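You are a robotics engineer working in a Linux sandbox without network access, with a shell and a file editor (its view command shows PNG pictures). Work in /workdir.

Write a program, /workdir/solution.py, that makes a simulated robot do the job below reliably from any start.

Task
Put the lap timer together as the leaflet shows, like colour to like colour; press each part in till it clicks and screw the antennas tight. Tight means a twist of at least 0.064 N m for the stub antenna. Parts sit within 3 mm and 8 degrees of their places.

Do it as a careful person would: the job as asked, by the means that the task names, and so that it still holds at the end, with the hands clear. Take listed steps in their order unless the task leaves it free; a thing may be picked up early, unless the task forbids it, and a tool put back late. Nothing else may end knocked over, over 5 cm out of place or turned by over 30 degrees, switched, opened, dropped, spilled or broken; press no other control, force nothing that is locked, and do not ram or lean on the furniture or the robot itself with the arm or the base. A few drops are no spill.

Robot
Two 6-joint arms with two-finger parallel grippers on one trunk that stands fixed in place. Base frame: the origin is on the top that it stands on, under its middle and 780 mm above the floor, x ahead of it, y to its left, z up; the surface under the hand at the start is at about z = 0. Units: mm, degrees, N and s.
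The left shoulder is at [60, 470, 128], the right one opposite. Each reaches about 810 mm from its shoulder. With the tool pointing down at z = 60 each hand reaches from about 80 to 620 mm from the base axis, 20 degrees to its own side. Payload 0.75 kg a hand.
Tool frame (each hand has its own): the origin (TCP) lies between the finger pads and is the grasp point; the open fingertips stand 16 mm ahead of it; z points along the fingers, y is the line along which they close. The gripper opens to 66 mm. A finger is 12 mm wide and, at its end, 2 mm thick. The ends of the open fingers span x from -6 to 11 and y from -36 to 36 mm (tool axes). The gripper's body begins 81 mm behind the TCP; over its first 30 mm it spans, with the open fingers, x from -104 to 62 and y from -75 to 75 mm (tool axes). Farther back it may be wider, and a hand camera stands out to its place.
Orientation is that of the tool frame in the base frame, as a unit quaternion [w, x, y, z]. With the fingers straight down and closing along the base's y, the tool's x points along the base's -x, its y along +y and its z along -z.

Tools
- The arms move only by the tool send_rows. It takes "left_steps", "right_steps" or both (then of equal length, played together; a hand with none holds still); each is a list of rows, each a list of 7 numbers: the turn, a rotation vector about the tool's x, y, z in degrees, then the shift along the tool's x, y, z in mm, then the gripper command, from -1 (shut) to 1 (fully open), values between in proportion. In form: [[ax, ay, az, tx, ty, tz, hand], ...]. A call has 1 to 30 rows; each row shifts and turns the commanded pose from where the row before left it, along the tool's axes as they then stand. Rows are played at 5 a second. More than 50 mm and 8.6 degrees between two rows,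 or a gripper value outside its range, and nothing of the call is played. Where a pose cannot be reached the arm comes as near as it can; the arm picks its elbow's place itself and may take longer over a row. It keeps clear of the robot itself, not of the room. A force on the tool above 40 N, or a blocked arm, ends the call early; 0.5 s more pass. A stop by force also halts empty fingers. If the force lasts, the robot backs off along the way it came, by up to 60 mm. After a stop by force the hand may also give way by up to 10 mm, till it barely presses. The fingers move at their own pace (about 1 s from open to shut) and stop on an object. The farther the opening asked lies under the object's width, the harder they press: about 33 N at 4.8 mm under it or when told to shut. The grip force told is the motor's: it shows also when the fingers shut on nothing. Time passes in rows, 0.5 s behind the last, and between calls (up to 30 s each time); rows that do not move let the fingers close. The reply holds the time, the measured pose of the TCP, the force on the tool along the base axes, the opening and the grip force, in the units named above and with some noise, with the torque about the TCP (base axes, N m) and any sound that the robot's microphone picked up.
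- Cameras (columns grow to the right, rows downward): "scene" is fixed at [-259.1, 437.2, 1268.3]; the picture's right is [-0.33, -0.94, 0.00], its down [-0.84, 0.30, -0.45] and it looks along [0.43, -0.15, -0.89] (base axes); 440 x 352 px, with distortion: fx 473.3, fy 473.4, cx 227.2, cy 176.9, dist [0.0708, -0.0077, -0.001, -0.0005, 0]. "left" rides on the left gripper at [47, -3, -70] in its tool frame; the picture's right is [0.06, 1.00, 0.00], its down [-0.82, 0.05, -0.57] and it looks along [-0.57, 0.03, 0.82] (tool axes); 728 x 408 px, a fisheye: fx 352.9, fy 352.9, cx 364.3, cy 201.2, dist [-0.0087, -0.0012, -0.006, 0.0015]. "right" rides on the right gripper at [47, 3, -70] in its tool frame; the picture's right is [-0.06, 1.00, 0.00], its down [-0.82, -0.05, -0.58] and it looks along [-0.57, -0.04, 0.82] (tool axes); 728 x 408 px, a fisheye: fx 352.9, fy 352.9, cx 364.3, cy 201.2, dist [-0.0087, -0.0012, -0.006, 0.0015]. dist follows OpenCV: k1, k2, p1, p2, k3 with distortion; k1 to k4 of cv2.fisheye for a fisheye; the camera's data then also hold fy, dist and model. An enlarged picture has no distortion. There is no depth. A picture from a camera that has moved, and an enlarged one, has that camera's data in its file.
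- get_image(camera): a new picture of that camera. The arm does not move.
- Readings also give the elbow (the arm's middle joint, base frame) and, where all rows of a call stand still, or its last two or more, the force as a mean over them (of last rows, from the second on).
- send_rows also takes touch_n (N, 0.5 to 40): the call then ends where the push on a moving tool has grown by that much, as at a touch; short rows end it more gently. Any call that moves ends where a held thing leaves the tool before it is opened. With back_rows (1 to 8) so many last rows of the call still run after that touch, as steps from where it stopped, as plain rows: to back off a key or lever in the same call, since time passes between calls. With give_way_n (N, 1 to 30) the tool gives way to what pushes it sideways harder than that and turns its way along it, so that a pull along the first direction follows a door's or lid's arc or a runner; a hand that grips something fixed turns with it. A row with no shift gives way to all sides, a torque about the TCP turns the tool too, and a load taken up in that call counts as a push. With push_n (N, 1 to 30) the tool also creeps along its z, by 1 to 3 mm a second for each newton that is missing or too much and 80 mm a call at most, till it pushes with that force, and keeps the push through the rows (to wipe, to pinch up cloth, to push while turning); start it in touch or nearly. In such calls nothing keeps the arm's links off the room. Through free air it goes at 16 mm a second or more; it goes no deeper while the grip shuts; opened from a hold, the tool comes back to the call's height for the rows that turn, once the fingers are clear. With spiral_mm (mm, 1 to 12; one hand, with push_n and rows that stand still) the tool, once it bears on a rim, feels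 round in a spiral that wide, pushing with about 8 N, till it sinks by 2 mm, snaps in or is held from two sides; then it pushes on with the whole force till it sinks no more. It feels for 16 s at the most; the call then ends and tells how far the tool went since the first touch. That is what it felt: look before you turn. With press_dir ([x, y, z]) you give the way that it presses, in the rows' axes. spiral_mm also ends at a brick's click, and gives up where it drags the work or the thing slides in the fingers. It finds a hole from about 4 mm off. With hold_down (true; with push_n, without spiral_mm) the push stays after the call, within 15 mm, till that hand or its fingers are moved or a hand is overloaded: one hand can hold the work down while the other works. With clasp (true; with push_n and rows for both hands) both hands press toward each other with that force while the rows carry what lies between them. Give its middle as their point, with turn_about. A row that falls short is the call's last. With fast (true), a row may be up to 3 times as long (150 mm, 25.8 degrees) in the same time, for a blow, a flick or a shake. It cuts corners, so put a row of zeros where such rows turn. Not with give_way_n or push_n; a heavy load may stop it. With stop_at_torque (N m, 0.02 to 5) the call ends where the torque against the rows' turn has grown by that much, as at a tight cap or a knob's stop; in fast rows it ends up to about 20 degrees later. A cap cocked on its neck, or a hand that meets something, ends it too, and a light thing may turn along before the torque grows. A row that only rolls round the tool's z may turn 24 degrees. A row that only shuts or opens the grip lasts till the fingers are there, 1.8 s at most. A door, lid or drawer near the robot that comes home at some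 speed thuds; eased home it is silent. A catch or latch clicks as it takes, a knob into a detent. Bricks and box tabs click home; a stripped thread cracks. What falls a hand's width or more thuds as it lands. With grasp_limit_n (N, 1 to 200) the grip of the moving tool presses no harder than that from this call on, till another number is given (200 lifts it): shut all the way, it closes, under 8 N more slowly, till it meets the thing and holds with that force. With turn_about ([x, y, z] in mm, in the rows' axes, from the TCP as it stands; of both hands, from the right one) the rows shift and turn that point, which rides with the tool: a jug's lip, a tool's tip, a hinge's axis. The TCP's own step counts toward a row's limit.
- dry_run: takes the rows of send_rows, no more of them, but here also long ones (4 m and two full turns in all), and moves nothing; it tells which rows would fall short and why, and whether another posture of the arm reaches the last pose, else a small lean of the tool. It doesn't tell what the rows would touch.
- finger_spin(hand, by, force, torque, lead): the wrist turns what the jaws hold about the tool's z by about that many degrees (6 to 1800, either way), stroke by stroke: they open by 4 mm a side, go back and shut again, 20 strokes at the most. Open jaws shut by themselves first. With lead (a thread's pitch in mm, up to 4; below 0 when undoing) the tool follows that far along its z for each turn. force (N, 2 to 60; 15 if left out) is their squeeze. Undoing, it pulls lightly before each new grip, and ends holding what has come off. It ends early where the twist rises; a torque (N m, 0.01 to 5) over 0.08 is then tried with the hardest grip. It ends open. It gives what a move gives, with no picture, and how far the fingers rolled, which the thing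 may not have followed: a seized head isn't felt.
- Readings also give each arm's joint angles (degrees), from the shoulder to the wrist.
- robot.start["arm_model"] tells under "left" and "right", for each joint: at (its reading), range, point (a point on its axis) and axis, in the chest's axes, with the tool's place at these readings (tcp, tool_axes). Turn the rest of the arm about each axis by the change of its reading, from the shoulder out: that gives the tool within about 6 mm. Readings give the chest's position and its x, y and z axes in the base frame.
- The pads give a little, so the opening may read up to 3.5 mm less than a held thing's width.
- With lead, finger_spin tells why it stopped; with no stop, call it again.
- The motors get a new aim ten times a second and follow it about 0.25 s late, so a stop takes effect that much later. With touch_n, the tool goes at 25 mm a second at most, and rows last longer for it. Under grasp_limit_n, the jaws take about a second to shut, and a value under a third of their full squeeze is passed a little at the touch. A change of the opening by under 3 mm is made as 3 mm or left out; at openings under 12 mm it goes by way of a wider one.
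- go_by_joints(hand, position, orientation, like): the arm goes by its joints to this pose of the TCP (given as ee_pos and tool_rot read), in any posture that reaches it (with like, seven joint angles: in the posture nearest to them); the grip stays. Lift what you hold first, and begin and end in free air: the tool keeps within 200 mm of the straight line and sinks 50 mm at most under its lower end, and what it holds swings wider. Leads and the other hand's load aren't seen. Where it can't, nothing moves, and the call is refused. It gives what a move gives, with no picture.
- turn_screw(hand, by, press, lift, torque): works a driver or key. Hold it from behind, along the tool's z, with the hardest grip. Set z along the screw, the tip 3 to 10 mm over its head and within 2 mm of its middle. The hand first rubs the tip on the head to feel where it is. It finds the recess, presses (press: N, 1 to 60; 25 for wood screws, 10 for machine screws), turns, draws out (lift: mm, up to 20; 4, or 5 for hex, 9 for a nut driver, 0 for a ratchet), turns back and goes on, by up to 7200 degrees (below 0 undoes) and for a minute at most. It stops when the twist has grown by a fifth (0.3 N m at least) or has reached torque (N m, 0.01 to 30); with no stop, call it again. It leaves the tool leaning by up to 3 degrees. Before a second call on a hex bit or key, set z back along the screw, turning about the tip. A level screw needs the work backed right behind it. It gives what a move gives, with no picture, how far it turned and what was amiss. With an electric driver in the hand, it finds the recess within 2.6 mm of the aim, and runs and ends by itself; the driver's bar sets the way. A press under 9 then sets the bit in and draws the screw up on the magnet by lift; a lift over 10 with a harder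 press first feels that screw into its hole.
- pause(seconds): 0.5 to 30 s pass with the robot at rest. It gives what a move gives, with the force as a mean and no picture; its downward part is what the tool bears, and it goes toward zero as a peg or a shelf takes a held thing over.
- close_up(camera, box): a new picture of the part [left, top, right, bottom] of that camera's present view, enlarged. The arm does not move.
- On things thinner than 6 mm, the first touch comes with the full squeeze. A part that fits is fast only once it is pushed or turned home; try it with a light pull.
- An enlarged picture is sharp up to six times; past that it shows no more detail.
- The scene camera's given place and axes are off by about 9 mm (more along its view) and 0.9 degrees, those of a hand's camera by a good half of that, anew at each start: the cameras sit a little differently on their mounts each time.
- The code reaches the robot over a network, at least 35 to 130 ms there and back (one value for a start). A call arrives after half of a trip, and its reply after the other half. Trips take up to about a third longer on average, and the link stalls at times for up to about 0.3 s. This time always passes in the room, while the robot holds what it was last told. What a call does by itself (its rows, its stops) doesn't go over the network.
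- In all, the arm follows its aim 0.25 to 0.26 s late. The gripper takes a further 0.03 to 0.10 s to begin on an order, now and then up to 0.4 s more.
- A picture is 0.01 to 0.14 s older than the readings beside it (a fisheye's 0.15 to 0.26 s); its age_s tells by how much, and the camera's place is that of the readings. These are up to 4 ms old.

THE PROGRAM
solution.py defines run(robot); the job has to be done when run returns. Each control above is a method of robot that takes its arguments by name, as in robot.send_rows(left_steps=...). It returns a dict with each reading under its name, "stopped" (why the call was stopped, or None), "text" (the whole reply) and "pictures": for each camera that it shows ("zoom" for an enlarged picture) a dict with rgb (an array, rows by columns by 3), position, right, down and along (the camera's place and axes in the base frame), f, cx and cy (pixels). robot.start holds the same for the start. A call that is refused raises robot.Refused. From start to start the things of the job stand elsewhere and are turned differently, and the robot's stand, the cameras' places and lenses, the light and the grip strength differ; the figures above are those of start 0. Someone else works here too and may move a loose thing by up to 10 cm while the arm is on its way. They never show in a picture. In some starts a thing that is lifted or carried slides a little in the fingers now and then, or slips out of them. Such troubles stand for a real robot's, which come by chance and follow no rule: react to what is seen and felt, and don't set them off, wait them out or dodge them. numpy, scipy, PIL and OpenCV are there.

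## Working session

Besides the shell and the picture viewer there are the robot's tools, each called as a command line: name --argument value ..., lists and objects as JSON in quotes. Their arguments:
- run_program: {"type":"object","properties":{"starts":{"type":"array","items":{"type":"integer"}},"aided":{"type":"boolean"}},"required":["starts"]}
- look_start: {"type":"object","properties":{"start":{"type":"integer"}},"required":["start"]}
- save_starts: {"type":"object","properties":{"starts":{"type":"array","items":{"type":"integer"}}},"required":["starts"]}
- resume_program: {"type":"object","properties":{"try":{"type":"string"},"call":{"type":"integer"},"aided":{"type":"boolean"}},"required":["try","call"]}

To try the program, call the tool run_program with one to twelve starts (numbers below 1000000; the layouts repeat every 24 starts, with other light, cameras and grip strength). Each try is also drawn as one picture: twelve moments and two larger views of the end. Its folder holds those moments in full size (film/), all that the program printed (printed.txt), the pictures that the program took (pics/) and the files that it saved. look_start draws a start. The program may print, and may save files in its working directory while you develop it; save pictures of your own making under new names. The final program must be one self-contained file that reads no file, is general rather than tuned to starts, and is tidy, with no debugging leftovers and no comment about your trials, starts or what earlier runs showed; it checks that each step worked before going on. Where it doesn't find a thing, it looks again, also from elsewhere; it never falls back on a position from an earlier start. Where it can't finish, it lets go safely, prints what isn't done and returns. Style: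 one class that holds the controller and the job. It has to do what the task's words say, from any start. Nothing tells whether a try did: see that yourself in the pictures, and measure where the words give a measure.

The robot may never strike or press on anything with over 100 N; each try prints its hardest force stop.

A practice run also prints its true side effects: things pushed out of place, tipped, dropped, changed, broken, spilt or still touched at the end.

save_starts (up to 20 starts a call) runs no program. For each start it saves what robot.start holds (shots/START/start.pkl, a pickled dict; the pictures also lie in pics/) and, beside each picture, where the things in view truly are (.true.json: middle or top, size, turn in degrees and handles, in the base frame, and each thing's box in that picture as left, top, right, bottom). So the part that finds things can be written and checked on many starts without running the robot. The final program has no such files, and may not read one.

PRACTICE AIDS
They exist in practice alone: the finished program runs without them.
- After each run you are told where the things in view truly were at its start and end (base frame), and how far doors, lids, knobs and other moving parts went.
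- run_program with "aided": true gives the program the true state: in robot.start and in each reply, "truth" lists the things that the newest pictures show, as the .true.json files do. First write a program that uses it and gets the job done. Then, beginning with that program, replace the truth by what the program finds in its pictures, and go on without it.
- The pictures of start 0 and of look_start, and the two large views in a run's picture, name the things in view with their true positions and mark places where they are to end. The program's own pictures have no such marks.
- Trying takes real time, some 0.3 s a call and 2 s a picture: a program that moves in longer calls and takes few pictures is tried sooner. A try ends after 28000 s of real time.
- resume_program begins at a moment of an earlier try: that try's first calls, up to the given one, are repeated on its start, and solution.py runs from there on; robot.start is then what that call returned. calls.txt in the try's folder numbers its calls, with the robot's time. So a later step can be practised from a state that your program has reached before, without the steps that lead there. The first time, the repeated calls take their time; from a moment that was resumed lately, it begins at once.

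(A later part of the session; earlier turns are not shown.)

```bash
cd /workdir/dev && sed -n 1,480p p3_job.py
```

```text
# The job

JOINTS = [0, 1, 3, 4, 5, 6]
FRICTION = np.array([0.13, 0.55, 0.29, 0.09, 0.12, 0.07])
PINCH, TIPS = frame((0, 0, 9)), frame((-4, 0, -16))
DETOUR, CRAMPED = 90, 400
SNUG = (0.4, 0.6, 0.4, 0.6, 0.7, 0.6)
SLIDES = ((0.93, 1.1, SNUG, (3, 5, 7, 9)), (0.75, 1.25, (0.6, 0.7, 1, 1.5, 5, 2), (-4, 0, 4, 8), (-4, 4)),
          (0.55, 1.25, (2, 0.7, 2, 1.5, 5, 2), (-6, 0, 7), range(-96, 97, 12), (25,)))
PARKED = frame((300, -420, 260)) @ DOWN
SURVEY = [frame(spot, (0, tilt, 0)) @ DOWN for spot, tilt in (((370, 400, 260), 10), ((220, 170, 250), 15),
                                                              ((350, 90, 260), 10), ((410, 130, 260), -15))]


class LapTimerJob:
    """Controls the left arm and does the job. A step that goes wrong raises RuntimeError and is tried again."""

    def __init__(self, robot):
        self.robot, start = robot, robot.start
        self.arm = start["arm_model"]["left"]
        joints = np.array(self.arm["point"] + [self.arm["tcp"]])
        self.shoulder = joints[1] + start["chest position"]
        self.links = norm(np.diff(joints[[1, 3, 5, 7]], axis=0), axis=1)
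        self.held, self.hold, self.grip, self.slack, self.clicked = None, None, 1.0, np.zeros(6), False
        self.take_readings(start)
        self.mount = inv(self.read) @ camera_pose(start["pictures"]["left"])
        self.lean, self.rise, self.levels, self.gain = np.zeros(3), 0.0, [], None

        self.base, self.rack, self.hood = timer_base(), parts_rack(), hood()
        self.antennas = [antenna(*post) for post in POSTS]
        self.parts = [*map(card, SLOTS), processor(), beeper(), *map(cell, HOLDERS), self.hood, *self.antennas]
        for part in self.parts:
            if part.cradle is not None:
                part.on, part.pose, part.missing = self.rack, part.cradle, False
        self.hand = SimpleNamespace()
        self.wall, self.leaflet, self.keep_out = wall(), leaflet(), keep_out(*self.shoulder[:2])
        self.room = [robot_body(*self.shoulder[:2]), self.wall, self.leaflet]

    # The arm

    def take_readings(self, reply):
        self.reply, self.width = reply, reply["left_width"]
        self.read = self.reading("left")

    def reading(self, side):
        turn = Rotation.from_quat(np.roll(self.reply[side + "_tool_rot"], -1))
        return frame(self.reply[side + "_ee_pos"], turn.as_matrix())

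    def bearing(self, pose):
        return np.degrees(np.arctan2(pose[1, 3] - self.shoulder[1], pose[0, 3] - self.shoulder[0]))

    def inward(self):
        """The level direction from the hand to the shoulder. The soft arm yields the other way when it presses down."""
        return apply(spin(self.bearing(self.read)), (-1, 0, 0))

    def levelled(self, pose, sign=1):
        """A pose as read, corrected for the lean and height that the pictures showed; sign -1 is the way back."""
        lean = frame(turn=sign * apply(spin(self.bearing(pose)), self.lean))
        return frame(pose[:3, 3] + sign * self.rise * UP, (lean @ pose)[:3, :3])

    @property
    def tool(self):
        return self.levelled(self.read)

    def jacobian(self):
        chain, columns = frame(self.reply["chest position"]), []
        for j in JOINTS:
            axis, point = np.array(self.arm["axis"][j]), np.array(self.arm["point"][j])
            now = chain[:3, :3] @ axis
            columns.append(np.r_[np.radians(np.cross(now, self.read[:3, 3] - apply(chain, point))), now])
            turn = self.reply["left_joint angles"][j] - self.arm["at"][j]
            chain = chain @ frame(point) @ frame(turn=axis * turn) @ frame(-point)
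        return np.array(columns).T

    def line(self, start, goal, step):
        """Poses along a straight line, with the wrist turned the way that stays inside its range."""
        ends = [np.r_[p[:3, 3], plumb(-p[:3, 2]), wrap(heading(p @ DOWN) - self.bearing(p))] for p in (start, goal)]
        count = max(1, int(np.ceil(norm(ends[1][:3] - ends[0][:3]) / step)))
        while True:
            poses = np.array([frame(v[:3], v[3:6]) @ spin(v[6] + self.bearing(frame(v[:3]))) @ DOWN
                              for v in np.linspace(*ends, count + 1)])
            turn = np.degrees(Rotation.from_matrix((inv(poses[:-1]) @ poses[1:])[:, :3, :3]).magnitude()).max()
            if turn < 8.5:
                return poses
            count = int(count * turn / 8.5) + 1

    def rows(self, poses):
        steps = [twist(inv(a) @ b).tolist() for a, b in zip(poses, poses[1:])]
        return [step[3:] + step[:3] + [self.grip] for step in steps]

    def still(self, count):
        return [[0.0] * 6 + [self.grip]] * count

    def send(self, rows, **options):
        """Play rows; tells whether they all ran."""
        for first in range(0, len(rows), 30):
            self.take_readings(self.robot.send_rows(left_steps=rows[first:first + 30], **options))
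            self.clicked = self.clicked or "snap" in self.reply["text"]
            if self.reply["stopped"]:
                self.slack[:] = 0
                return False
        return True

    def within_reach(self, pose):
        """A pose or, where the arm is too short for it, the same place with the hand leant towards the shoulder."""
        upper, fore, hand = self.links
        for _ in range(40):
            reach = pose[:3, 3] - hand * pose[:3, 2] - self.shoulder
            if norm(reach) > upper + fore - 6:
                pose = shifted(pose, np.r_[0, 0, 0, 0.5 * unit(np.cross(pose[:3, 2], reach))])
        return pose

    def move(self, goal, step=40, hold=1, touching=False):
        """Go straight to a pose. On short ways each joint is first sent on by as much as friction holds it back."""
        start, goal, jacobian = self.read, self.within_reach(self.levelled(goal, -1)), self.jacobian()
        turns = np.linalg.solve(jacobian, gap(goal, start))
        way = np.clip(turns * np.maximum(norm(jacobian[:3], axis=0), 0.6) / 0.8, -1, 1) * (np.abs(turns).max() < 15)
        lead = np.abs(way) * (np.sign(way) * FRICTION - self.slack)
        begin, end = (shifted(pose, jacobian @ lead) for pose in (start, goal))
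        ran = self.send(self.rows([start, *self.line(begin, end, step)]) + self.still(hold))
        self.check_grip()
        if not ran:
            raise RuntimeError("the arm met something on its way")
        turns, left = (np.linalg.solve(self.jacobian(), gap(goal, pose)) for pose in (start, self.read))
        self.slack = self.slack + lead + left
        if not touching:
            followed = np.sign(turns) * (turns - left) > 0.08
            self.slack = np.where(followed, np.sign(turns) * FRICTION, np.clip(self.slack, -FRICTION, FRICTION))

    def bears(self):
        return self.reply["left_force"][2] > 13

    def settle(self, goal, within):
        """Creep up to a pose till the readings agree with it, or till the hand bears on something."""
        for _ in range(6):
            self.move(goal, 8)
            if norm(gap(goal, self.tool)[:3] * (1, 1, 0.5)) < within or self.bears():
                break

    def set_grip(self, width, force=200):
        self.grip = float(np.clip(width / 33 - 1, -1, 1))
        self.send(self.still(3), grasp_limit_n=force)

    def check_grip(self):
        part = self.held
        if part and self.reply["stopped"]:
            self.send(self.still(4))
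        if part and self.width < part.size - 6:
            self.lose(part)
            raise RuntimeError(f"the {part.name} slipped out of the fingers")

    def park_right_arm(self):
        start = self.reading("right")
        way = gap(PARKED, start)
        count = 1 + int(max(norm(way[:3]) / 45, norm(way[3:]) / 8))
        poses = [shifted(start, change) for change in np.linspace(0, way, count + 1)]
        self.take_readings(self.robot.send_rows(right_steps=self.rows(poses)[:30]))

    # What is where

    def pose_of(self, item):
        if item.on is None:
            return item.pose
        carrier = self.tool if item.on is self.hand else item.on.pose
        return None if carrier is None else carrier @ item.pose

    def put(self, item, pose, on=None):
        item.on, item.missing = on, pose is None
        item.pose = pose if on is None else inv(self.tool if on is self.hand else on.pose) @ pose
        self.held = next((part for part in self.parts if part.on is self.hand), None)

    def lose(self, item):
        """Mark a thing as missing. The base and the rack keep their poses, so that the hand still keeps clear of them."""
        item.last_seen, item.missing = self.pose_of(item), True
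        if item is not self.base and item is not self.rack:
            self.put(item, None)

    def at_seat(self, part, pose):
        return norm(gap(pose, self.base.pose @ part.seat)[:3]) < 10

    def load(self, holder):
        return [part for part in self.parts if part.on is holder]

    def whole(self, item):
        """The model of a thing together with the parts that it holds."""
        load = [solid for part in self.load(item) for solid in moved(part.model.solids, part.pose)]
        return shape(item.model.solids + load) if load else item.model

    def known(self, *but):
        items = [self.base, self.rack, *self.parts, *self.room]
        return [item for item in items if not any(item is other for other in but) and self.pose_of(item) is not None]

    # Keeping clear

    def posture(self, poses):
        """The elbow's and the wrist's place for tool poses, and a cost for nearing the ends of the joints' ranges."""
        upper, fore, hand = self.links
        axes = (self.levelled(poses[-1], -1) @ inv(poses[-1]))[:3, :3] @ poses[:, :3, :3]
        wrist = poses[:, :3, 3] - hand * axes[..., 2]
        reach = wrist - self.shoulder
        span = norm(reach, axis=1)
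        sink = angle(reach, UP) - np.degrees(np.arccos(np.clip((upper ** 2 + span ** 2 - fore ** 2) / (2 * upper * span), -1, 1)))
        radians = np.radians(sink)[:, None]
        elbow = self.shoulder + upper * (unit(reach * (1, 1, 0)) * np.sin(radians) + UP * np.cos(radians))
        bend = angle(wrist - elbow, axes[..., 2])
        roll = angle(np.cross(wrist - elbow, axes[..., 2]), axes[..., 1])
        beyond = [span - upper - fore + 12, 3 * (sink - 75), 25 - bend, 3 * (bend - 118), 0.4 * (roll - 145),
                  0.8 * (30 - reach @ (0.974, 0.225, 0))]
        return elbow, wrist, (np.maximum(beyond, 0) ** 2).sum(0) + 2e-4 * roll ** 2

    def crowding(self, poses, width, room, load=(), but=(), sag=0.0):
        """A cost for each tool pose: the arm, the hand or its load comes closer to something than room, or strains."""
        def penalty(intrusion):
            return np.maximum(intrusion, 0) ** 2 + 12 * np.maximum(intrusion - room + 1.5, 0) ** 2

        poses = np.array(poses)
        hand = hand_points(round(width))
        points = np.vstack([hand, np.reshape(load, (-1, 3))])
        elbow, wrist, cost = self.posture(poses)
        points = points @ poses[:, :3, :3].transpose(0, 2, 1) + poses[:, None, :3, 3]
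        cost += np.maximum(55 - 0.5 * norm(points[:, :len(hand), :2] - self.shoulder[:2], axis=2).min(1), 0) ** 2
        points = np.concatenate([np.linspace(elbow, wrist, 6, axis=1), points], 1) - sag * UP
        margins = np.r_[90, [45] * 5, np.clip(-0.08 * hand[:, 2], 0, 8), np.zeros(len(load))] + room
        cost += penalty((margins - 2 - points[..., 2]).max(1))
        for item in [self.keep_out, *self.known(self.held, *but)]:
            own = apply(inv(self.pose_of(item)), points)
            low, high = item.model.points.min(0), item.model.points.max(0)
            pose_index, point_index = np.nonzero(np.maximum(low - own, own - high).max(2) < margins + item.berth)
            sides = own[pose_index, point_index] @ item.model.planes[:, :3].T + item.model.planes[:, 3]
            distance = np.maximum.reduceat(sides, item.model.first, axis=1).min(1)
            intrusion = np.zeros(len(poses))
            np.maximum.at(intrusion, pose_index, margins[point_index] + item.berth - distance)
            cost += penalty(intrusion)
        return cost

    def burden(self):
        return apply(self.held.pose, skin(self.held.model)) if self.held else ()

    def travel(self, goal):
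        """Go up, across and down to a pose, by the lowest way that keeps clear of everything known if the arm sags."""
        def raised(pose, height):
            return lifted(pose, max(0.0, height - pose[2, 3]))

        start, width, load = self.tool, max(self.width, 33 * (self.grip + 1)), self.burden()
        middle = frame((270, 250, 0), (0, 0, heading(goal @ DOWN))) @ DOWN
        sag, best = min(18, 0.2 * norm(gap(goal, start))), None
        for detour, height in product(([], [middle]), range(60, 261, 20)):
            stops = [raised(pose, height) for pose in (start, *detour, goal)]
            poses = np.vstack([self.line(a, b, 20) for a, b in zip(stops, stops[1:])])
            cost = norm(self.crowding(poses, width, 22, load, sag=sag)) + 0.1 * height + 30 * len(detour)
            if best is None or cost < best[0]:
                best = cost, stops
            if best[0] < 0.1 * height + 10:
                break
        for stop in best[1]:
            if min(norm(gap(stop, self.tool)), norm(gap(stop, goal))) > 4:
                self.move(stop, hold=0)
        self.move(goal, hold=2)
        self.recall_level()

    # Seeing

    def look(self, box=NEAR):
        picture = self.robot.close_up(camera="left", box=box)["pictures"]["zoom"]
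        if self.gain is None:
            self.gain = white_balance(picture["rgb"])
        view = make_view(picture, self.gain)
        view.camera, view.fingers = self.tool @ self.mount, shape(finger_solids(self.width))
        return view

    def calibrate_mount(self):
        """Find out how the camera sits on the hand, from the fingers in its picture."""
        view, spread = self.look(), np.diag(np.square([5, 5, 5, 0.3, 0.3, 0.3]))
        tries = [fit(view, view.fingers, inv(self.mount @ frame((0, 0, depth))), spread, search=70) for depth in range(-12, 13, 4)]
        found = fit(view, view.fingers, max(tries, key=lambda t: t.score).pose, spread)
        if found.score > 0.5:
            self.mount = inv(found.pose)
        return found.score > 0.75

    def backdrop(self, view, item):
        others = self.known(item, *self.load(item))
        return [(view.fingers, inv(self.mount))] + [(o.model, inv(view.camera) @ self.pose_of(o)) for o in others]

    def refit(self, view, part, pose, spread, search):
        """Fit a part near a pose in the base frame; a round part keeps its turn about its axis."""
        free = np.where(np.arange(-3, 3) == part.axis, 0.01, 1)
        found = fit(view, part.model, inv(view.camera) @ pose, spread * np.outer(free, free), self.backdrop(view, part), search)
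        found.pose = view.camera @ found.pose
        return found

    def red_at_red_end(self, view, part, pose):
        """Whether a cell in this pose is red at its red end and only there, as far as its ends are in view."""
        pose = inv(view.camera) @ pose
        side = 9 * unit(inv(pose)[:3, 3] * (1, 0, 1))
        for end in (-1, 1):
            places = product((25 * end, 27 * end, 29 * end), (-35, 0, 35))
            points = np.array([apply(pose @ frame((0, y, 0), (0, roll, 0)), side) for y, roll in places])
            pixels = project(view, points)
            seen = ((pixels > 0) & (pixels < view.size - 1)).all(1)
            for model, other in self.backdrop(view, part):
                seen &= cast(model, other, unit(points))[0] > norm(points, axis=1) - 3
            hue, saturation, _ = view.hsv[pixels[seen, 1].astype(int), pixels[seen, 0].astype(int)].T
            if len(hue) > 4 and (np.mean((np.abs(wrap(hue)) < 18) & (saturation > 0.45)) > 0.3) != (end < 0):
                return False
        return True

    def vent_on_top(self, view, pose):
        """Whether the beeper in this pose shows its dark vent on its top and only there, if it is seen end on from near by."""
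        pose = inv(view.camera) @ pose
        eye = inv(pose)[:3, 3] - 15 * UP
        if norm(eye) > 220 or abs(unit(eye)[2]) < 0.75:
            return True
        rings = lathe(0, 0, [(radius, 22 if eye[2] > 0 else 9) for radius in (0.5, 1.2, 5.5, 8)], 12)
        inner, outer = sample(view.tones, project(view, apply(pose, rings)).reshape(2, -1, 2))[..., 0]
        return (inner.min() < 0.65 * np.median(outer)) == (eye[2] > 0)

    def right_way_round(self, view, part, pose):
        """Tells the ends apart of the parts whose outline looks the same both ways."""
        if part.name == "cell":
            return self.red_at_red_end(view, part, pose)
        return part.name != "beeper" or self.vent_on_top(view, pose)

    def recall_level(self):
        """Take the lean and height last seen from about this pose; gives how many degrees that may be off."""
        def distance(level):
            return norm(level[0][:3, 3] - self.read[:3, 3]) + 0.6 * angle(level[0][:3, 0], self.read[:3, 0])

        if not self.levels:
            return 4.0
        level = min(reversed(self.levels), key=lambda level: distance(level) // 60)
        self.lean, self.rise = level[1:]
        return 0.4 + 0.008 * distance(level)

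    def level_on(self, view, holder, seen):
        """Take the pose in which the camera sees the base or the rack. They stand level, which levels the readings."""
        self.lean = self.lean - apply(spin(-self.bearing(self.read)), plumb((self.tool @ self.mount @ seen)[:3, 2]))
        self.rise -= (self.tool @ self.mount @ seen)[2, 3]
        self.levels.append((self.read, self.lean, self.rise))
        view.camera = self.tool @ self.mount
        pose = view.camera @ seen
        self.put(holder, frame((*pose[:2, 3], 0), (0, 0, heading(pose))))
        if holder.seen_close is None or norm(pose[:2, 3] - self.tool[:2, 3]) < 130:
            holder.seen_close = holder.pose

    def locate(self, view, holder, search):
        """Refresh the pose of the base or the rack; gives how well the picture agrees, 1 where it hardly shows them."""
        def refit(doubt, shift, search, height=0):
            spread = leeway(holder.pose, frame(self.tool[:3, 3]), doubt * np.array([0, 0, 2, 1, 1, 0]))
            spread += leeway(holder.pose, holder.pose, (shift, shift, 0.1, 0.05, 0.05, shift / 3))
            return fit(view, model, inv(view.camera) @ lifted(holder.pose, height), spread, backdrop, search)

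        doubt = self.recall_level()
        view.camera = self.tool @ self.mount
        model, backdrop = self.whole(holder), self.backdrop(view, holder)
        found = refit(doubt, 15 if search else 2, search)
        if found.count < 30:
            return 1.0
        if found.score < 0.6:
            others = [refit(doubt + 1.5, 15, search, height) for height in (-7, 0, 7)] if search else [refit(doubt, 5, 30)]
            found = max([found, *others], key=lambda f: (f.score - 0.08 * (f is not found)) * (f.count >= 30))
        if found.count < 90 and found.score < 0.55:
            return 1.0
        if found.score > 0.4:
            self.level_on(view, holder, found.pose)
        return found.score

    def confirm(self, view, holder, search):
        """Refresh the pose of the base or the rack; tells whether it still stands about where it stood."""
        score = self.locate(view, holder, search)
        if score < (0.55 if search else 0.4):
            better, pose = self.seek(view, holder)
            if better > max(0.55, score + 0.1):
                if norm(gap(pose, holder.pose)) > 35:
                    return False
                self.level_on(view, holder, inv(view.camera) @ pose)
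                return True
        return score > (0.4 if search else 0.25)

    def guesses(self, view, item):
        """Lists of poses to try for a thing.

        They lie around its known pose, stand in the rack's free cradles or in its seat, or put its key patch on a
        patch of that colour that nothing known accounts for.
        """
        if item.pose is not None:
            for steps, yaws in ((range(-24, 25, 6), (0,)), (range(-60, 61, 20), range(-12, 13, 6))):
                yield [item.pose @ frame((x, y, 0), (0, 0, yaw)) for x, y, yaw in product(steps, steps, yaws)]
        elif item.cradle is not None and item.last_seen is not None:
            free = [part.cradle for part in self.parts if part.name == item.name and part.on is not self.rack]
            yield from (leaning(self.rack.pose @ cradle) for cradle in free)
            yield leaning(self.base.pose @ lifted(item.seat, 4))
        loaded = [(colour, apply(part.pose, point), area) for part in self.load(item) for colour, point, area in part.keys[:1]]
        eye, others = view.camera[:3, 3], self.known(item, *self.load(item))
        for colour, point, area in ([key for key in loaded if key[0] != "black"][:-5:-1] or loaded[-1:]) + item.keys:
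            taken = [apply(self.pose_of(o), key[1]) - eye for o in others for key in o.keys if key[0] == colour]
            for middle, pixels in blobs(view, colour):
                ray = rays_of(view, middle)
                way = view.camera[:3, :3] @ ray
                far = way[2] > -0.3 or norm((eye - way * eye[2] / way[2] - self.shoulder)[:2]) > 700
                if far or any(norm(np.cross(way, spot)) < 16 for spot in taken):
                    continue
                heights = {o.name: eye[2] + way[2] * cast(o.model, inv(view.camera) @ self.pose_of(o), ray[None])[0][0]
                           for o in others}
                floor = max(0.0, *(heights.pop(name, 0.0) for name in ("base", "rack", "hood")))
                size = pixels * ((floor - eye[2]) / way[2] / view.f) ** 2 * ray[2] ** 3 / area
                if max(heights.get(o.name, 0) for o in self.room) > 25 or not 0.2 < size < 3:
                    continue
                for rest, span in item.rests:
                    poses = [lifted(spin(yaw) @ rest, floor) for yaw in range(0, span, 12)]
                    spots = [apply(pose, point) for pose in poses]
                    yield [frame(eye + way * (spot[2] - eye[2]) / way[2] - spot) @ pose for pose, spot in zip(poses, spots)]

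    def surprise(self, item, pose):
        """How much a match counts less for being far off, newly upside down, or on a seat, which itself looks alike."""
        if item.pose is not None:
            return min(0.15, 0.004 * max(0.0, norm(gap(pose, item.pose)[:3]) - 18))
        last = item.last_seen
        upturned = 0.2 * (pose[2, 2] < -0.9 and (last is None or last[2, 2] > -0.9))
        if last is None:
            return upturned
        return upturned + min(0.1, 0.001 * norm(gap(pose, last)[:3])) + 0.15 * self.at_seat(item, pose)

    def seek(self, view, item):
        """Search a whole picture for a thing; gives the best score and pose."""
        def refine(pose, others, spans):
            spread = leeway(pose, frame(pose[:3, 3]), (8, 8, 4, 3, 3, 6))
            return fit(view, model, inv(view.camera) @ pose, spread, others, spans=spans)

        model, backdrop, best = self.whole(item), self.backdrop(view, item), (0.0, None)
        for poses in self.guesses(view, item):
            rough = [refine(pose, backdrop[:1], (int(view.f / 25), 4)) for pose in poses]
            rough = [found for found in sorted(rough, key=merit)[-10:] if self.right_way_round(view, item, view.camera @ found.pose)]
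            for found in rough[-2:]:
                found = refine(view.camera @ found.pose, backdrop, (12, 8, 5, 3, 3, 3))
                pose = rested(item, view.camera @ found.pose)
                score = found.score * min(1.0, found.count / (0.6 * len(outline(view, model, found.pose, ()).points) + 10))
                score -= self.surprise(item, pose)
                if score > best[0] and (item.pose is None or abs(heading(pose @ inv(item.pose))) < 30):
                    best = score, pose
            if best[0] > 0.7 and self.load(item):
                break
        return best

    def spot(self, view, item):
        score, pose = self.seek(view, item)
        if score < (0.55 if item.pose is None else 0.47):
            return False
        if item is self.base or item is self.rack:
            self.level_on(view, item, inv(view.camera) @ pose)
            self.locate(view, item, 0)
        else:
            self.put(item, pose, self.base if self.at_seat(item, pose) else None)
        return True

    def add_pale_face(self, views, item, pale, wood, xs, ys, yaws):
        """Place a wall or the leaflet where its probe points best fall on pale and on wooden parts of the pictures."""
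        probes, signs = np.array(pale + wood, float), np.r_[np.ones(len(pale)), -np.ones(len(wood))]
        spots, maps, scores = np.array(list(product(xs, ys, [0]))), [paleness(view) for view in views], []
        for yaw in yaws:
            points = spots[:, None] + apply(spin(yaw), probes)
            scores.append(sum(sample(image, project(view, apply(inv(view.camera), points)), cv2.BORDER_CONSTANT) @ signs
                              for view, image in zip(views, maps)))
        turn, spot = np.unravel_index(np.argmax(scores), np.shape(scores))
        item.pose = frame(spots[spot], (0, 0, yaws[turn]))

    def map_room(self, views):
        offsets, along = (5, 12, 25), range(-300, 301, 30)
        face, desk = [(0, y, z) for y in along for z in offsets], [(-x, y, 0) for y in along for x in offsets]
        self.add_pale_face(views, self.wall, face, desk, [350], range(580, 900, 3), range(86, 95))
        face = [(0.506 * z, y, z) for y in np.linspace(-205, 205, 11) for z in (3, 9, 30)]
        desk = [(-x, y, 0) for y in np.linspace(-205, 205, 11) for x in (4, 10, 18)]
        for side, z, offset in product((-1, 1), (4, 25, 50), (5, 14)):
            face.append((0.506 * z, side * (210 - offset), z))
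            desk.append((0.506 * z, side * (210 + offset), z))
        self.add_pale_face(views, self.leaflet, face, desk, range(340, 600, 5), range(0, 480, 8), range(-24, 25, 2))

    def overview(self):
        """A wide picture, levelled on the base and the rack where it shows them."""
```

```bash
cd /workdir/dev && sed -n 481,938p p3_job.py
```

```text
        view = self.look(WIDE)
        for holder in (self.base, self.rack):
            if holder.missing or self.locate(view, holder, 25) < 0.4:
                self.spot(view, holder)
        return view

    def survey(self):
        views, calibrated = [], False
        for pose in SURVEY:
            self.move(pose)
            calibrated = calibrated or self.calibrate_mount()
            views.append(self.overview())
        self.map_room(views)
        for part in self.parts:
            if part.missing:
                score, pose = max((self.seek(view, part) for view in views), key=lambda result: result[0])
                if score > 0.55:
                    self.put(part, pose)

    def find(self, item):
        """Look for a thing around the place where it was last seen, then all over the desk."""
        last = item.last_seen
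        places = [] if last is None else [(*last[:2, 3], yaw) for yaw in (0, 70, -70)]
        places += [(x, y, 0) for x, y in ((300, 290), (200, 160), (300, 30), (450, 60), (400, 230), (300, 460), (190, 300))]
        if not self.held:
            self.grip = 1.0
        for x, y, yaw in places:
            poses = [backed(frame((x, y, 0), (a, b, 0)) @ spin(yaw + turn) @ DOWN, 200)
                     for a, b, turn in product((0, -15, 15, 30), (0, -15, 15, -30, 30), (0, -35))]
            slant = [0.01 * angle(pose[:3, 2], -UP) ** 2 for pose in poses]
            self.travel(poses[np.argmin(self.crowding(poses, 66, 18, self.burden()) + slant)])
            view = self.overview()
            if not item.missing or self.spot(view, item):
                return
        raise RuntimeError(f"the {item.name} was not found")

    # Taking parts

    def easiest(self, part, tools, width, limit=np.inf):
        """Of tool poses at a part or its place, the one with most room there and on the way in: its cost and index."""
        tools = np.array(tools)
        slant = angle(tools[:, :3, 2], -UP)
        costs = 0.03 * slant ** 2 + np.where(slant > 56, np.inf, 0) + 0.02 * angle(tools[:, :3, 0], self.read[:3, 0])
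        for old in part.tried:
            costs += 60 * ((norm(tools[:, :3, 3] - old[:3, 3], axis=1) < 10) & (np.abs(tools - old)[:, :3, :3].max((1, 2)) < 0.2))
        for back, room, share in ((0, 5, 1), (25, 7, 0.3), (55, 10, 0.2)):
            hopeful = costs < limit
            if hopeful.any():
                costs[hopeful] += share * self.crowding(backed(tools[hopeful], back), width, room, but=[part])
        return costs.min(), costs.argmin()

    def free_spots(self, part):
        """A few places on the desk, in easy reach, that have most room for a part and the hand; the best comes first."""
        radius = norm(part.model.points[:, :2], axis=1).max()
        disc = skin(shape([(lathe(0, 0, [(radius, 20), (radius, 22)], 12), "black", 0)]))
        tools = np.array([frame((x, y, 30)) @ DOWN for x, y in product(range(160, 471, 15), range(-20, 561, 15))])
        stretch = np.abs(norm(tools[:, :2, 3] - self.shoulder[:2], axis=1) - 300)
        costs = sum(self.crowding(tools @ spin(yaw), 40, 25, disc, [part]) for yaw in (0, 90)) + 0.005 * stretch ** 2
        spots = []
        for index in np.argsort(costs):
            place = tools[index, :3, 3] * (1, 1, 0)
            if len(spots) < 5 and costs[index] < costs.min() + 150 and all(norm(place - spot[:3, 3]) > 60 for spot in spots):
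                spots.append(frame(place))
        return spots

    def laying(self, part, grip, spots, limit=np.inf):
        """The best way to lay a part that is held so on one of some spots, as upright as can be: its cost and the tool's pose.

        A part that has to lie is easiest to take again with its top away from the shoulder.
        """
        best = limit, None
        for (rest, _), (rank, spot), yaw in product(part.rests, enumerate(spots), (0, 45, -45, 90, -90, 135, -135, 180)):
            tilt = angle(rest[:3, 2], UP)
            extra = 15 * rank + 0.02 * tilt ** 2 + 0.5 * abs(yaw) * (tilt > 80)
            if extra < best[0]:
                tools = spot @ spin(self.bearing(spot) + yaw) @ rest @ part.turns @ grip
                cost, index = self.easiest(part, tools, part.size + 6, best[0] - extra)
                if cost + extra < best[0]:
                    best = cost + extra, tools[index]
        return best

    def choose_shove(self, part, best):
        """A way to push a cell along its length into the open with the shut fingertips, if that beats the best grip."""
        pose = self.pose_of(part)
        pose = frame((*pose[:2, 3], 9), (0, 0, heading(pose)))
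        plain = [turn @ grip.open for grip in part.grips if grip.cost < 10 for turn in part.turns]
        for side in (-1, 1):
            ways = np.array([frame((0, -42 * side, -1), (a, b, 0)) @ spin(yaw) @ DOWN @ TIPS
                             for a, b, yaw in product((0, -15, 15), range(-24, 25, 6), range(0, 360, 90))])
            costs = self.crowding(backed(pose @ ways, 35), 0, 5, but=[part]) + 0.03 * angle(ways[:, :3, 2], -UP) ** 2
            for length in range(0, 141, 20):
                shove = frame(side * length * pose[:3, 1])
                costs = np.maximum(costs, self.crowding(shove @ pose @ ways, 0, 5, but=[part]))
                way, core = ways[costs.argmin()], np.linspace((0, -40, 0), (0, 40, 0), 9)
                end = shove @ pose @ way
                cost = max(costs.min(), self.crowding([end, backed(end, 40)], 0, 5, apply(inv(way), core), [part]).max())
                if cost > best.cost:
                    break
                cost += DETOUR + 0.3 * length + self.easiest(part, shove @ pose @ plain, 40, best.cost - cost)[0]
                if length and cost < best.cost:
                    best = SimpleNamespace(cost=cost, open=way, opening=0, shove=shove)
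        return best

    def choose_grip(self, part):
        """The grip that best suits both where a part lies and its seat; where that is poor, one to lay it elsewhere."""
        pose, best = self.pose_of(part), SimpleNamespace(cost=3000, open=None)
        pose = lifted(pose, max(0.0, -apply(pose, part.model.points)[:, 2].min()))
        overlap = apply(inv(self.wall.pose) @ pose, part.model.points)[:, 0].max()
        self.wall.pose = self.wall.pose @ frame((np.clip(overlap, 0, 15), 0, 0))
        for detour in (False, True):
            spots = self.free_spots(part) if detour and best.cost > DETOUR else []
            for grip in sorted(part.grips, key=lambda grip: grip.cost):
                cost = DETOUR * max(1, part.laid) ** 2 if detour else grip.cost
                if cost >= best.cost:
                    break
                taking, index = self.easiest(part, [pose @ turn @ grip.open for turn in part.turns], grip.opening, best.cost - cost)
                cost, turn = cost + taking, part.turns[index]
                if cost >= best.cost:
                    continue
                if detour:
                    cost += self.laying(part, grip.shut, spots, best.cost - cost)[0]
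                else:
                    seats = [self.base.pose @ part.seat @ turn @ grip.shut for turn in part.turns]
                    cost += self.easiest(part, seats, part.size + 5, best.cost - cost)[0]
                if cost < best.cost - 1e-6:
                    best = SimpleNamespace(cost=cost, open=turn @ grip.open, shut=turn @ grip.shut, opening=grip.opening, detour=detour)
        if best.cost > CRAMPED and part.name == "cell":
            best = self.choose_shove(part, best)
        if best.open is None:
            self.lose(part)
            raise RuntimeError(f"the {part.name} lies so that it cannot be gripped")
        return best

    def sight(self, part, search):
        """Take a close look at a part that is about to be gripped.

        In a hole it may have come to lean, and a row of like edges, as the hood's vents, may lock a fit one edge off.
        """
        def refit(pose, deviations, search):
            return self.refit(view, part, pose, leeway(pose, frame(apply(pose, part.keys[0][1])), deviations), search)

        view, holder = self.look(), part.on
        steady = holder is not None and self.confirm(view, holder, search)
        pose = rested(part, self.pose_of(part))
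        loose = np.array([10, 10, 4, part.rock, part.rock, 8]) * (1 if search > 25 else 0.4)
        found = refit(pose, (1.5, 1.5, 1, 0.7, 0.7, 2), 0) if steady else refit(pose, loose, search)
        if found.score < 0.85 and holder is None:
            found = max([found] + [refit(found.pose @ frame((0, y, 0)), loose, 0) for y in (-6, 6)], key=merit)
        elif found.score < 0.55:
            loose[3:5] = loose[2]
            other = max((refit(lean, loose, search) for lean in leaning(pose)), key=merit)
            if other.score > max(0.6, found.score + 0.15):
                found, steady = other, steady and holder is self.base
        fallen = holder is not None and part.cradle is not None and angle(found.pose[:3, 2], UP) > 35
        if found.score < 0.45 or fallen or not self.right_way_round(view, part, found.pose):
            self.lose(part)
            if holder is not None and not steady:
                self.lose(holder)
            raise RuntimeError(f"the {part.name} is not where it was")
        self.put(part, found.pose, holder if steady or holder is self.base else None)

    def reach_round(self, part, grip):
        """Bring the open fingers round a part, by sight."""
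        part.tried.append(self.pose_of(part) @ grip)
        self.move(backed(self.pose_of(part) @ grip, 24), 12)
        self.sight(part, 20)
        if self.width < part.size + 12:
            self.settle(backed(self.pose_of(part) @ grip, 20), 1)
        self.move(backed(self.pose_of(part) @ grip, 5), 12)
        for _ in range(3):
            if not self.bears():
                self.settle(self.pose_of(part) @ grip, 0.8)
            self.sight(part, 20)
            miss = gap(self.pose_of(part) @ grip, self.tool)[:3]
            if norm(miss) < 1.5 or self.bears():
                break
        if norm(miss * (0.7, 0.7, 1)) > 3.5:
            raise RuntimeError(f"the hand did not get to the {part.name}")

    def approach(self, part):
        """Bring the open hand over a part and choose the grip; a loose part is looked for anew from there."""
        def hover():
            grip = self.choose_grip(part)
            self.grip = grip.opening / 33 - 1
            self.travel(backed(self.pose_of(part) @ grip.open, 55 if part.on else 85))
            return grip

        if part.on:
            part.on.pose = part.on.seen_close
        grip = hover()
        for _ in range(0 if part.on else 3):
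            self.lose(part)
            views = self.overview(), self.look()
            if not any(self.spot(view, part) for view in views[::-1]):
                raise RuntimeError(f"the {part.name} is not where it was")
            grip = hover()
            if norm(gap(part.pose, part.last_seen)[:3]) < 30:
                break
        return grip

    def pick(self, part):
        grip = self.approach(part)
        if part.on is None:
            self.move(backed(part.pose @ grip.open, 55), 12)
        self.sight(part, 70)
        self.reach_round(part, grip.open)
        if not grip.opening:
            for pose in self.line(self.pose_of(part) @ grip.open, grip.shove @ self.pose_of(part) @ grip.open, 5)[1:]:
                self.move(pose)
            self.put(part, grip.shove @ self.pose_of(part))
            self.move(backed(self.tool, 50))
            return
        self.set_grip(0)
        if abs(self.width + 1.3 - part.size) > 3:
            self.set_grip(grip.opening)
            raise RuntimeError(f"the fingers missed the {part.name}")
        miss = twist(inv(self.tool) @ self.pose_of(part) @ grip.open)
        self.hold = frame((miss[0], 0, miss[2]), (0, miss[4], 0)) @ inv(grip.shut)
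        self.put(part, self.tool @ self.hold, self.hand)
        self.move(lifted(self.tool, 25), 8, 0)
        if grip.detour:
            self.set_down()

    def check_hold(self, view):
        """Measure how the part sits in the fingers. A slide is believed where it fits the picture clearly better."""
        def refit(deviations, drop=0, swing=0, search=0):
            hold = frame(drop * self.tool[2, :3] * (-1, 0, -1)) @ PINCH @ frame(turn=(0, swing, 0)) @ inv(PINCH) @ self.hold
            return self.refit(view, part, self.tool @ hold, leeway(hold, PINCH, deviations), search)

        part = self.held
        found = refit(SNUG)
        if found.count < 40:
            part.pose = self.hold
            return True
        for enough, margin, deviations, *starts in SLIDES:
            if found.score < enough:
                best = max((refit(deviations, *start) for start in product(*starts)), key=merit)
                if best.score > 0.5 and merit(best) > margin * merit(found):
                    found, self.hold = best, inv(self.tool) @ best.pose
        if found.score > 0.35:
            self.put(part, found.pose, self.hand)
        return found.score > 0.35

    def let_go(self, part):
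        self.set_grip(part.size + 6)
        self.move(backed(self.tool, 20), 8, 0)
        self.move(backed(self.tool, 30))

    def set_down(self):
        """Lay the held part on a free spot of the desk."""
        part = self.held
        spots = self.free_spots(part)
        tool = self.laying(part, inv(part.pose), spots)[1]
        if tool is None:
            tool = lifted(spots[0], self.burden()[:, 2].max()) @ DOWN
        self.travel(lifted(tool, 50))
        self.overview()
        self.settle(lifted(tool, 15), 2)
        self.send(self.rows(self.line(self.read, lifted(self.read, -26), 2)), touch_n=5)
        self.put(part, self.pose_of(part))
        part.laid += 1
        self.let_go(part)

    # Fitting parts

    def mouth(self):
        return self.base.pose @ lifted(self.held.seat, self.held.entry)

    def over(self, turn, step):
        """The tool's pose that holds the part, turned as it will sit, a step away from the mouth of its seat."""
        return self.mouth() @ step @ turn @ inv(self.held.pose)

    def gauge(self, search):
        """Look at the held part and the base together; gives how far the part is off the way into its seat, and its height."""
        part = self.held
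        view = self.look(part.box)
        if not self.confirm(view, self.base, search):
            self.lose(self.base)
            raise RuntimeError("the base is not where it was")
        if not self.check_hold(view):
            self.set_down()
            raise RuntimeError(f"the {part.name} has shifted in the fingers")
        offset = inv(self.mouth()) @ self.pose_of(part)
        return norm(offset[:2, 3] - np.clip(offset[:2, 3], 0, part.path[-1][:2, 3])), apply(offset, part.feet)[:, 2].max()

    def line_up(self, part):
        """Bring the held part close over its seat; gives the turn in which it will sit."""
        self.base.pose = self.base.seen_close
        cost, index = self.easiest(part, [self.over(turn, frame((0, 0, -part.entry))) for turn in part.turns], part.size + 5)
        if cost > CRAMPED:
            self.set_down()
            raise RuntimeError(f"the {part.name} cannot be fitted as it is held")
        turn = part.turns[index]
        self.travel(self.over(turn, frame(part.stations[0])))
        self.gauge(80)
        self.hold, self.clicked = part.pose, False
        for station in part.stations[1:]:
            self.settle(self.over(turn, frame(station)), 2)
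            self.gauge(0)
        return turn

    def enter(self, part, turn):
        """Lower the held part lightly into the mouth of its seat; where it lands on the rim, lift it and aim anew."""
        for x, y in part.aims:
            first, *others = [frame(0.4 * self.inward()) @ self.over(turn, frame((x, y, 0)) @ step) for step in part.path]
            self.settle(first, 0.45)
            for pose in others:
                self.move(pose, 1.5, touching=True)
            miss, height = self.gauge(0)
            if -2 < height < -0.4 and miss < part.slop / 2:
                self.move(lifted(self.tool, -3), 1.5, touching=True)
                miss, height = self.gauge(0)
            elif height < -2 and miss > 0.8 * part.slop:
                self.move(self.over(turn, part.path[-1]), 1.5, touching=True)
                miss, height = self.gauge(0)
            if self.clicked or height < -2 and miss < part.slop:
                return
        self.move(lifted(self.tool, 15), 5)
        raise RuntimeError(f"the {part.name} did not go into its place")

    def push(self, force):
        way = 0.3 * self.inward() - UP
        self.send([[0.0, 0.0, 0.0, *(1.2 * way @ self.tool[:3, :3]).tolist(), self.grip]] * 30, touch_n=force)
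        self.check_grip()

    def check_seat(self, part):
        """Look at a part that the hand has left on the base; gives how far it is from its seat."""
        view = self.look(part.box)
        self.locate(view, self.base, 20)
        pose = self.pose_of(part)
        found = self.refit(view, part, pose, leeway(pose, pose, (0.4, 0.4, 1, 2, 2, 2)), 12)
        if found.score > 0.5:
            self.put(part, found.pose, self.base)
        return norm(part.pose[:3, 3] - part.seat[:3, 3])

    def press_home(self, part):
        """Press with the shut fingertips on a part that stands in the mouth of its seat."""
        top = self.pose_of(part)[:3, 3] + part.model.points[:, 2].max() * UP
        tool = frame(top, (0, 0, heading(self.tool @ DOWN))) @ DOWN @ TIPS
        self.grip = -1.0
        self.settle(lifted(tool, 20), 2)
        self.check_seat(part)
        tool[:2, 3] += self.pose_of(part)[:2, 3] - top[:2]
        self.settle(lifted(tool, 3), 0.7)
        self.push(32)
        self.move(lifted(self.tool, 40), 12)

    def insert(self, part):
        """Put the held part into its seat, deep enough to let it go; gives the turn in which it sits."""
        turn = self.line_up(part)
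        self.enter(part, turn)
        if not self.clicked:
            self.push(part.push)
        if not self.clicked and self.gauge(0)[1] > -3.3:
            self.move(lifted(self.tool, part.entry + 10), 5)
            raise RuntimeError(f"the {part.name} sticks in the mouth of its seat")
        return turn

    def press_in(self, part):
        turn = self.insert(part)
        self.put(part, self.base.pose @ part.seat @ turn if self.clicked else self.pose_of(part), self.base)
        part.done = self.clicked
        self.let_go(part)
        if not self.clicked:
            self.press_home(part)
            if not self.clicked:
                raise RuntimeError(f"the {part.name} did not click")
            part.pose, part.done = part.seat @ turn, True
        self.check_seat(part)

    def set_on_post(self, part):
        """Set an antenna on its post and start it on the thread."""
        turn = self.insert(part)
        row = [*(-8 * part.pose[:3, 2]).tolist(), 0.0, 0.0, 0.0, self.grip]
        self.send([row] * 6, turn_about=part.pose[:3, 3].tolist(), stop_at_torque=0.06)
        self.put(part, lifted(self.base.pose @ part.seat @ turn, 2.5), self.base)
        self.let_go(part)

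    def roll(self, degrees, step, **options):
        """Turn the hand about its own axis; gives how far it turned."""
        count, before = int(abs(degrees) / step) + 1, self.reply["left_joint angles"][6]
        self.send([[0.0, 0.0, degrees / count, 0.0, 0.0, 0.0, self.grip]] * count, **options)
        return before - self.reply["left_joint angles"][6]

    def stroke(self, part, span, step, force, torque):
        """Take a new grip on an antenna and turn it; gives how far, and whether the twist rose to the torque."""
        self.roll(self.reply["left_joint angles"][6] - span / 2, 23)
        self.set_grip(0, force)
        if abs(self.width + 1 - part.size) > 4:
            self.set_grip(part.size + 18)
            self.lose(part)
            raise RuntimeError("the antenna left its post")
        turned = self.roll(span, step, stop_at_torque=torque)
        stiff = "torque" in (self.reply["stopped"] or "")
        self.set_grip(part.size + 9)
        return turned, stiff

    def screw_tight(self, part):
        grip = inv(part.pose) @ frame(part.pose[:3, 3], (0, 0, self.bearing(self.pose_of(part)))) @ part.grips[0].shut
        self.grip = (part.size + 9) / 33 - 1
        self.travel(backed(self.pose_of(part) @ grip, 40))
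        self.sight(part, 30)
        self.reach_round(part, grip)
        total, tight = 0, False
        while not tight and total < 2000:
            turned, stiff = self.stroke(part, 220, 12, 18, 0.05)
            total += turned
            tight = stiff and self.stroke(part, 40, 2, 28, 0.09)[1]
        self.put(part, self.base.pose @ part.seat, self.base)
        self.let_go(part)
        if not tight or self.check_seat(part) > 2.5:
            raise RuntimeError("the antenna did not come tight")
        part.done = True

    # The whole job

    def install(self, part):
        if self.base.missing:
            if self.held is self.hood:
                self.set_down()
            self.find(self.base)
        if self.pose_of(part) is None:
            self.find(self.rack if part.on is self.rack else part)
        if part is not self.held and not (part.threaded and part.on is self.base):
            self.pick(part)
        if part is self.held:
            self.set_on_post(part) if part.threaded else self.press_in(part)
        if part.threaded and part.on is self.base:
            self.screw_tight(part)

    def withdraw(self):
        if self.held:
            self.set_down()
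        self.travel(SURVEY[0])

    def attempt(self, step, *arguments):
        """Try a step; where it goes wrong, say so and take the empty hand out of the way."""
        try:
            step(*arguments)
            return True
        except (RuntimeError, self.robot.Refused) as trouble:
            print(f"Trouble: {trouble}.")
            if not self.held and self.tool[2, 3] < 150:
                self.send(self.rows(self.line(self.read, backed(self.read, 45), 12)))
            return False

    def run(self):
        self.park_right_arm()
        if any(self.attempt(self.survey) for _ in range(2)):
            for part in self.parts:
                for _ in range(8):
                    if not part.done:
                        self.attempt(self.install, part)
                if not part.done:
                    break
        any(self.attempt(self.withdraw) for _ in range(2))
        left = [part.name for part in self.parts if not part.done]
        print("Not fitted: " + ", ".join(left) + "." if left else "The lap timer is put together.")
```

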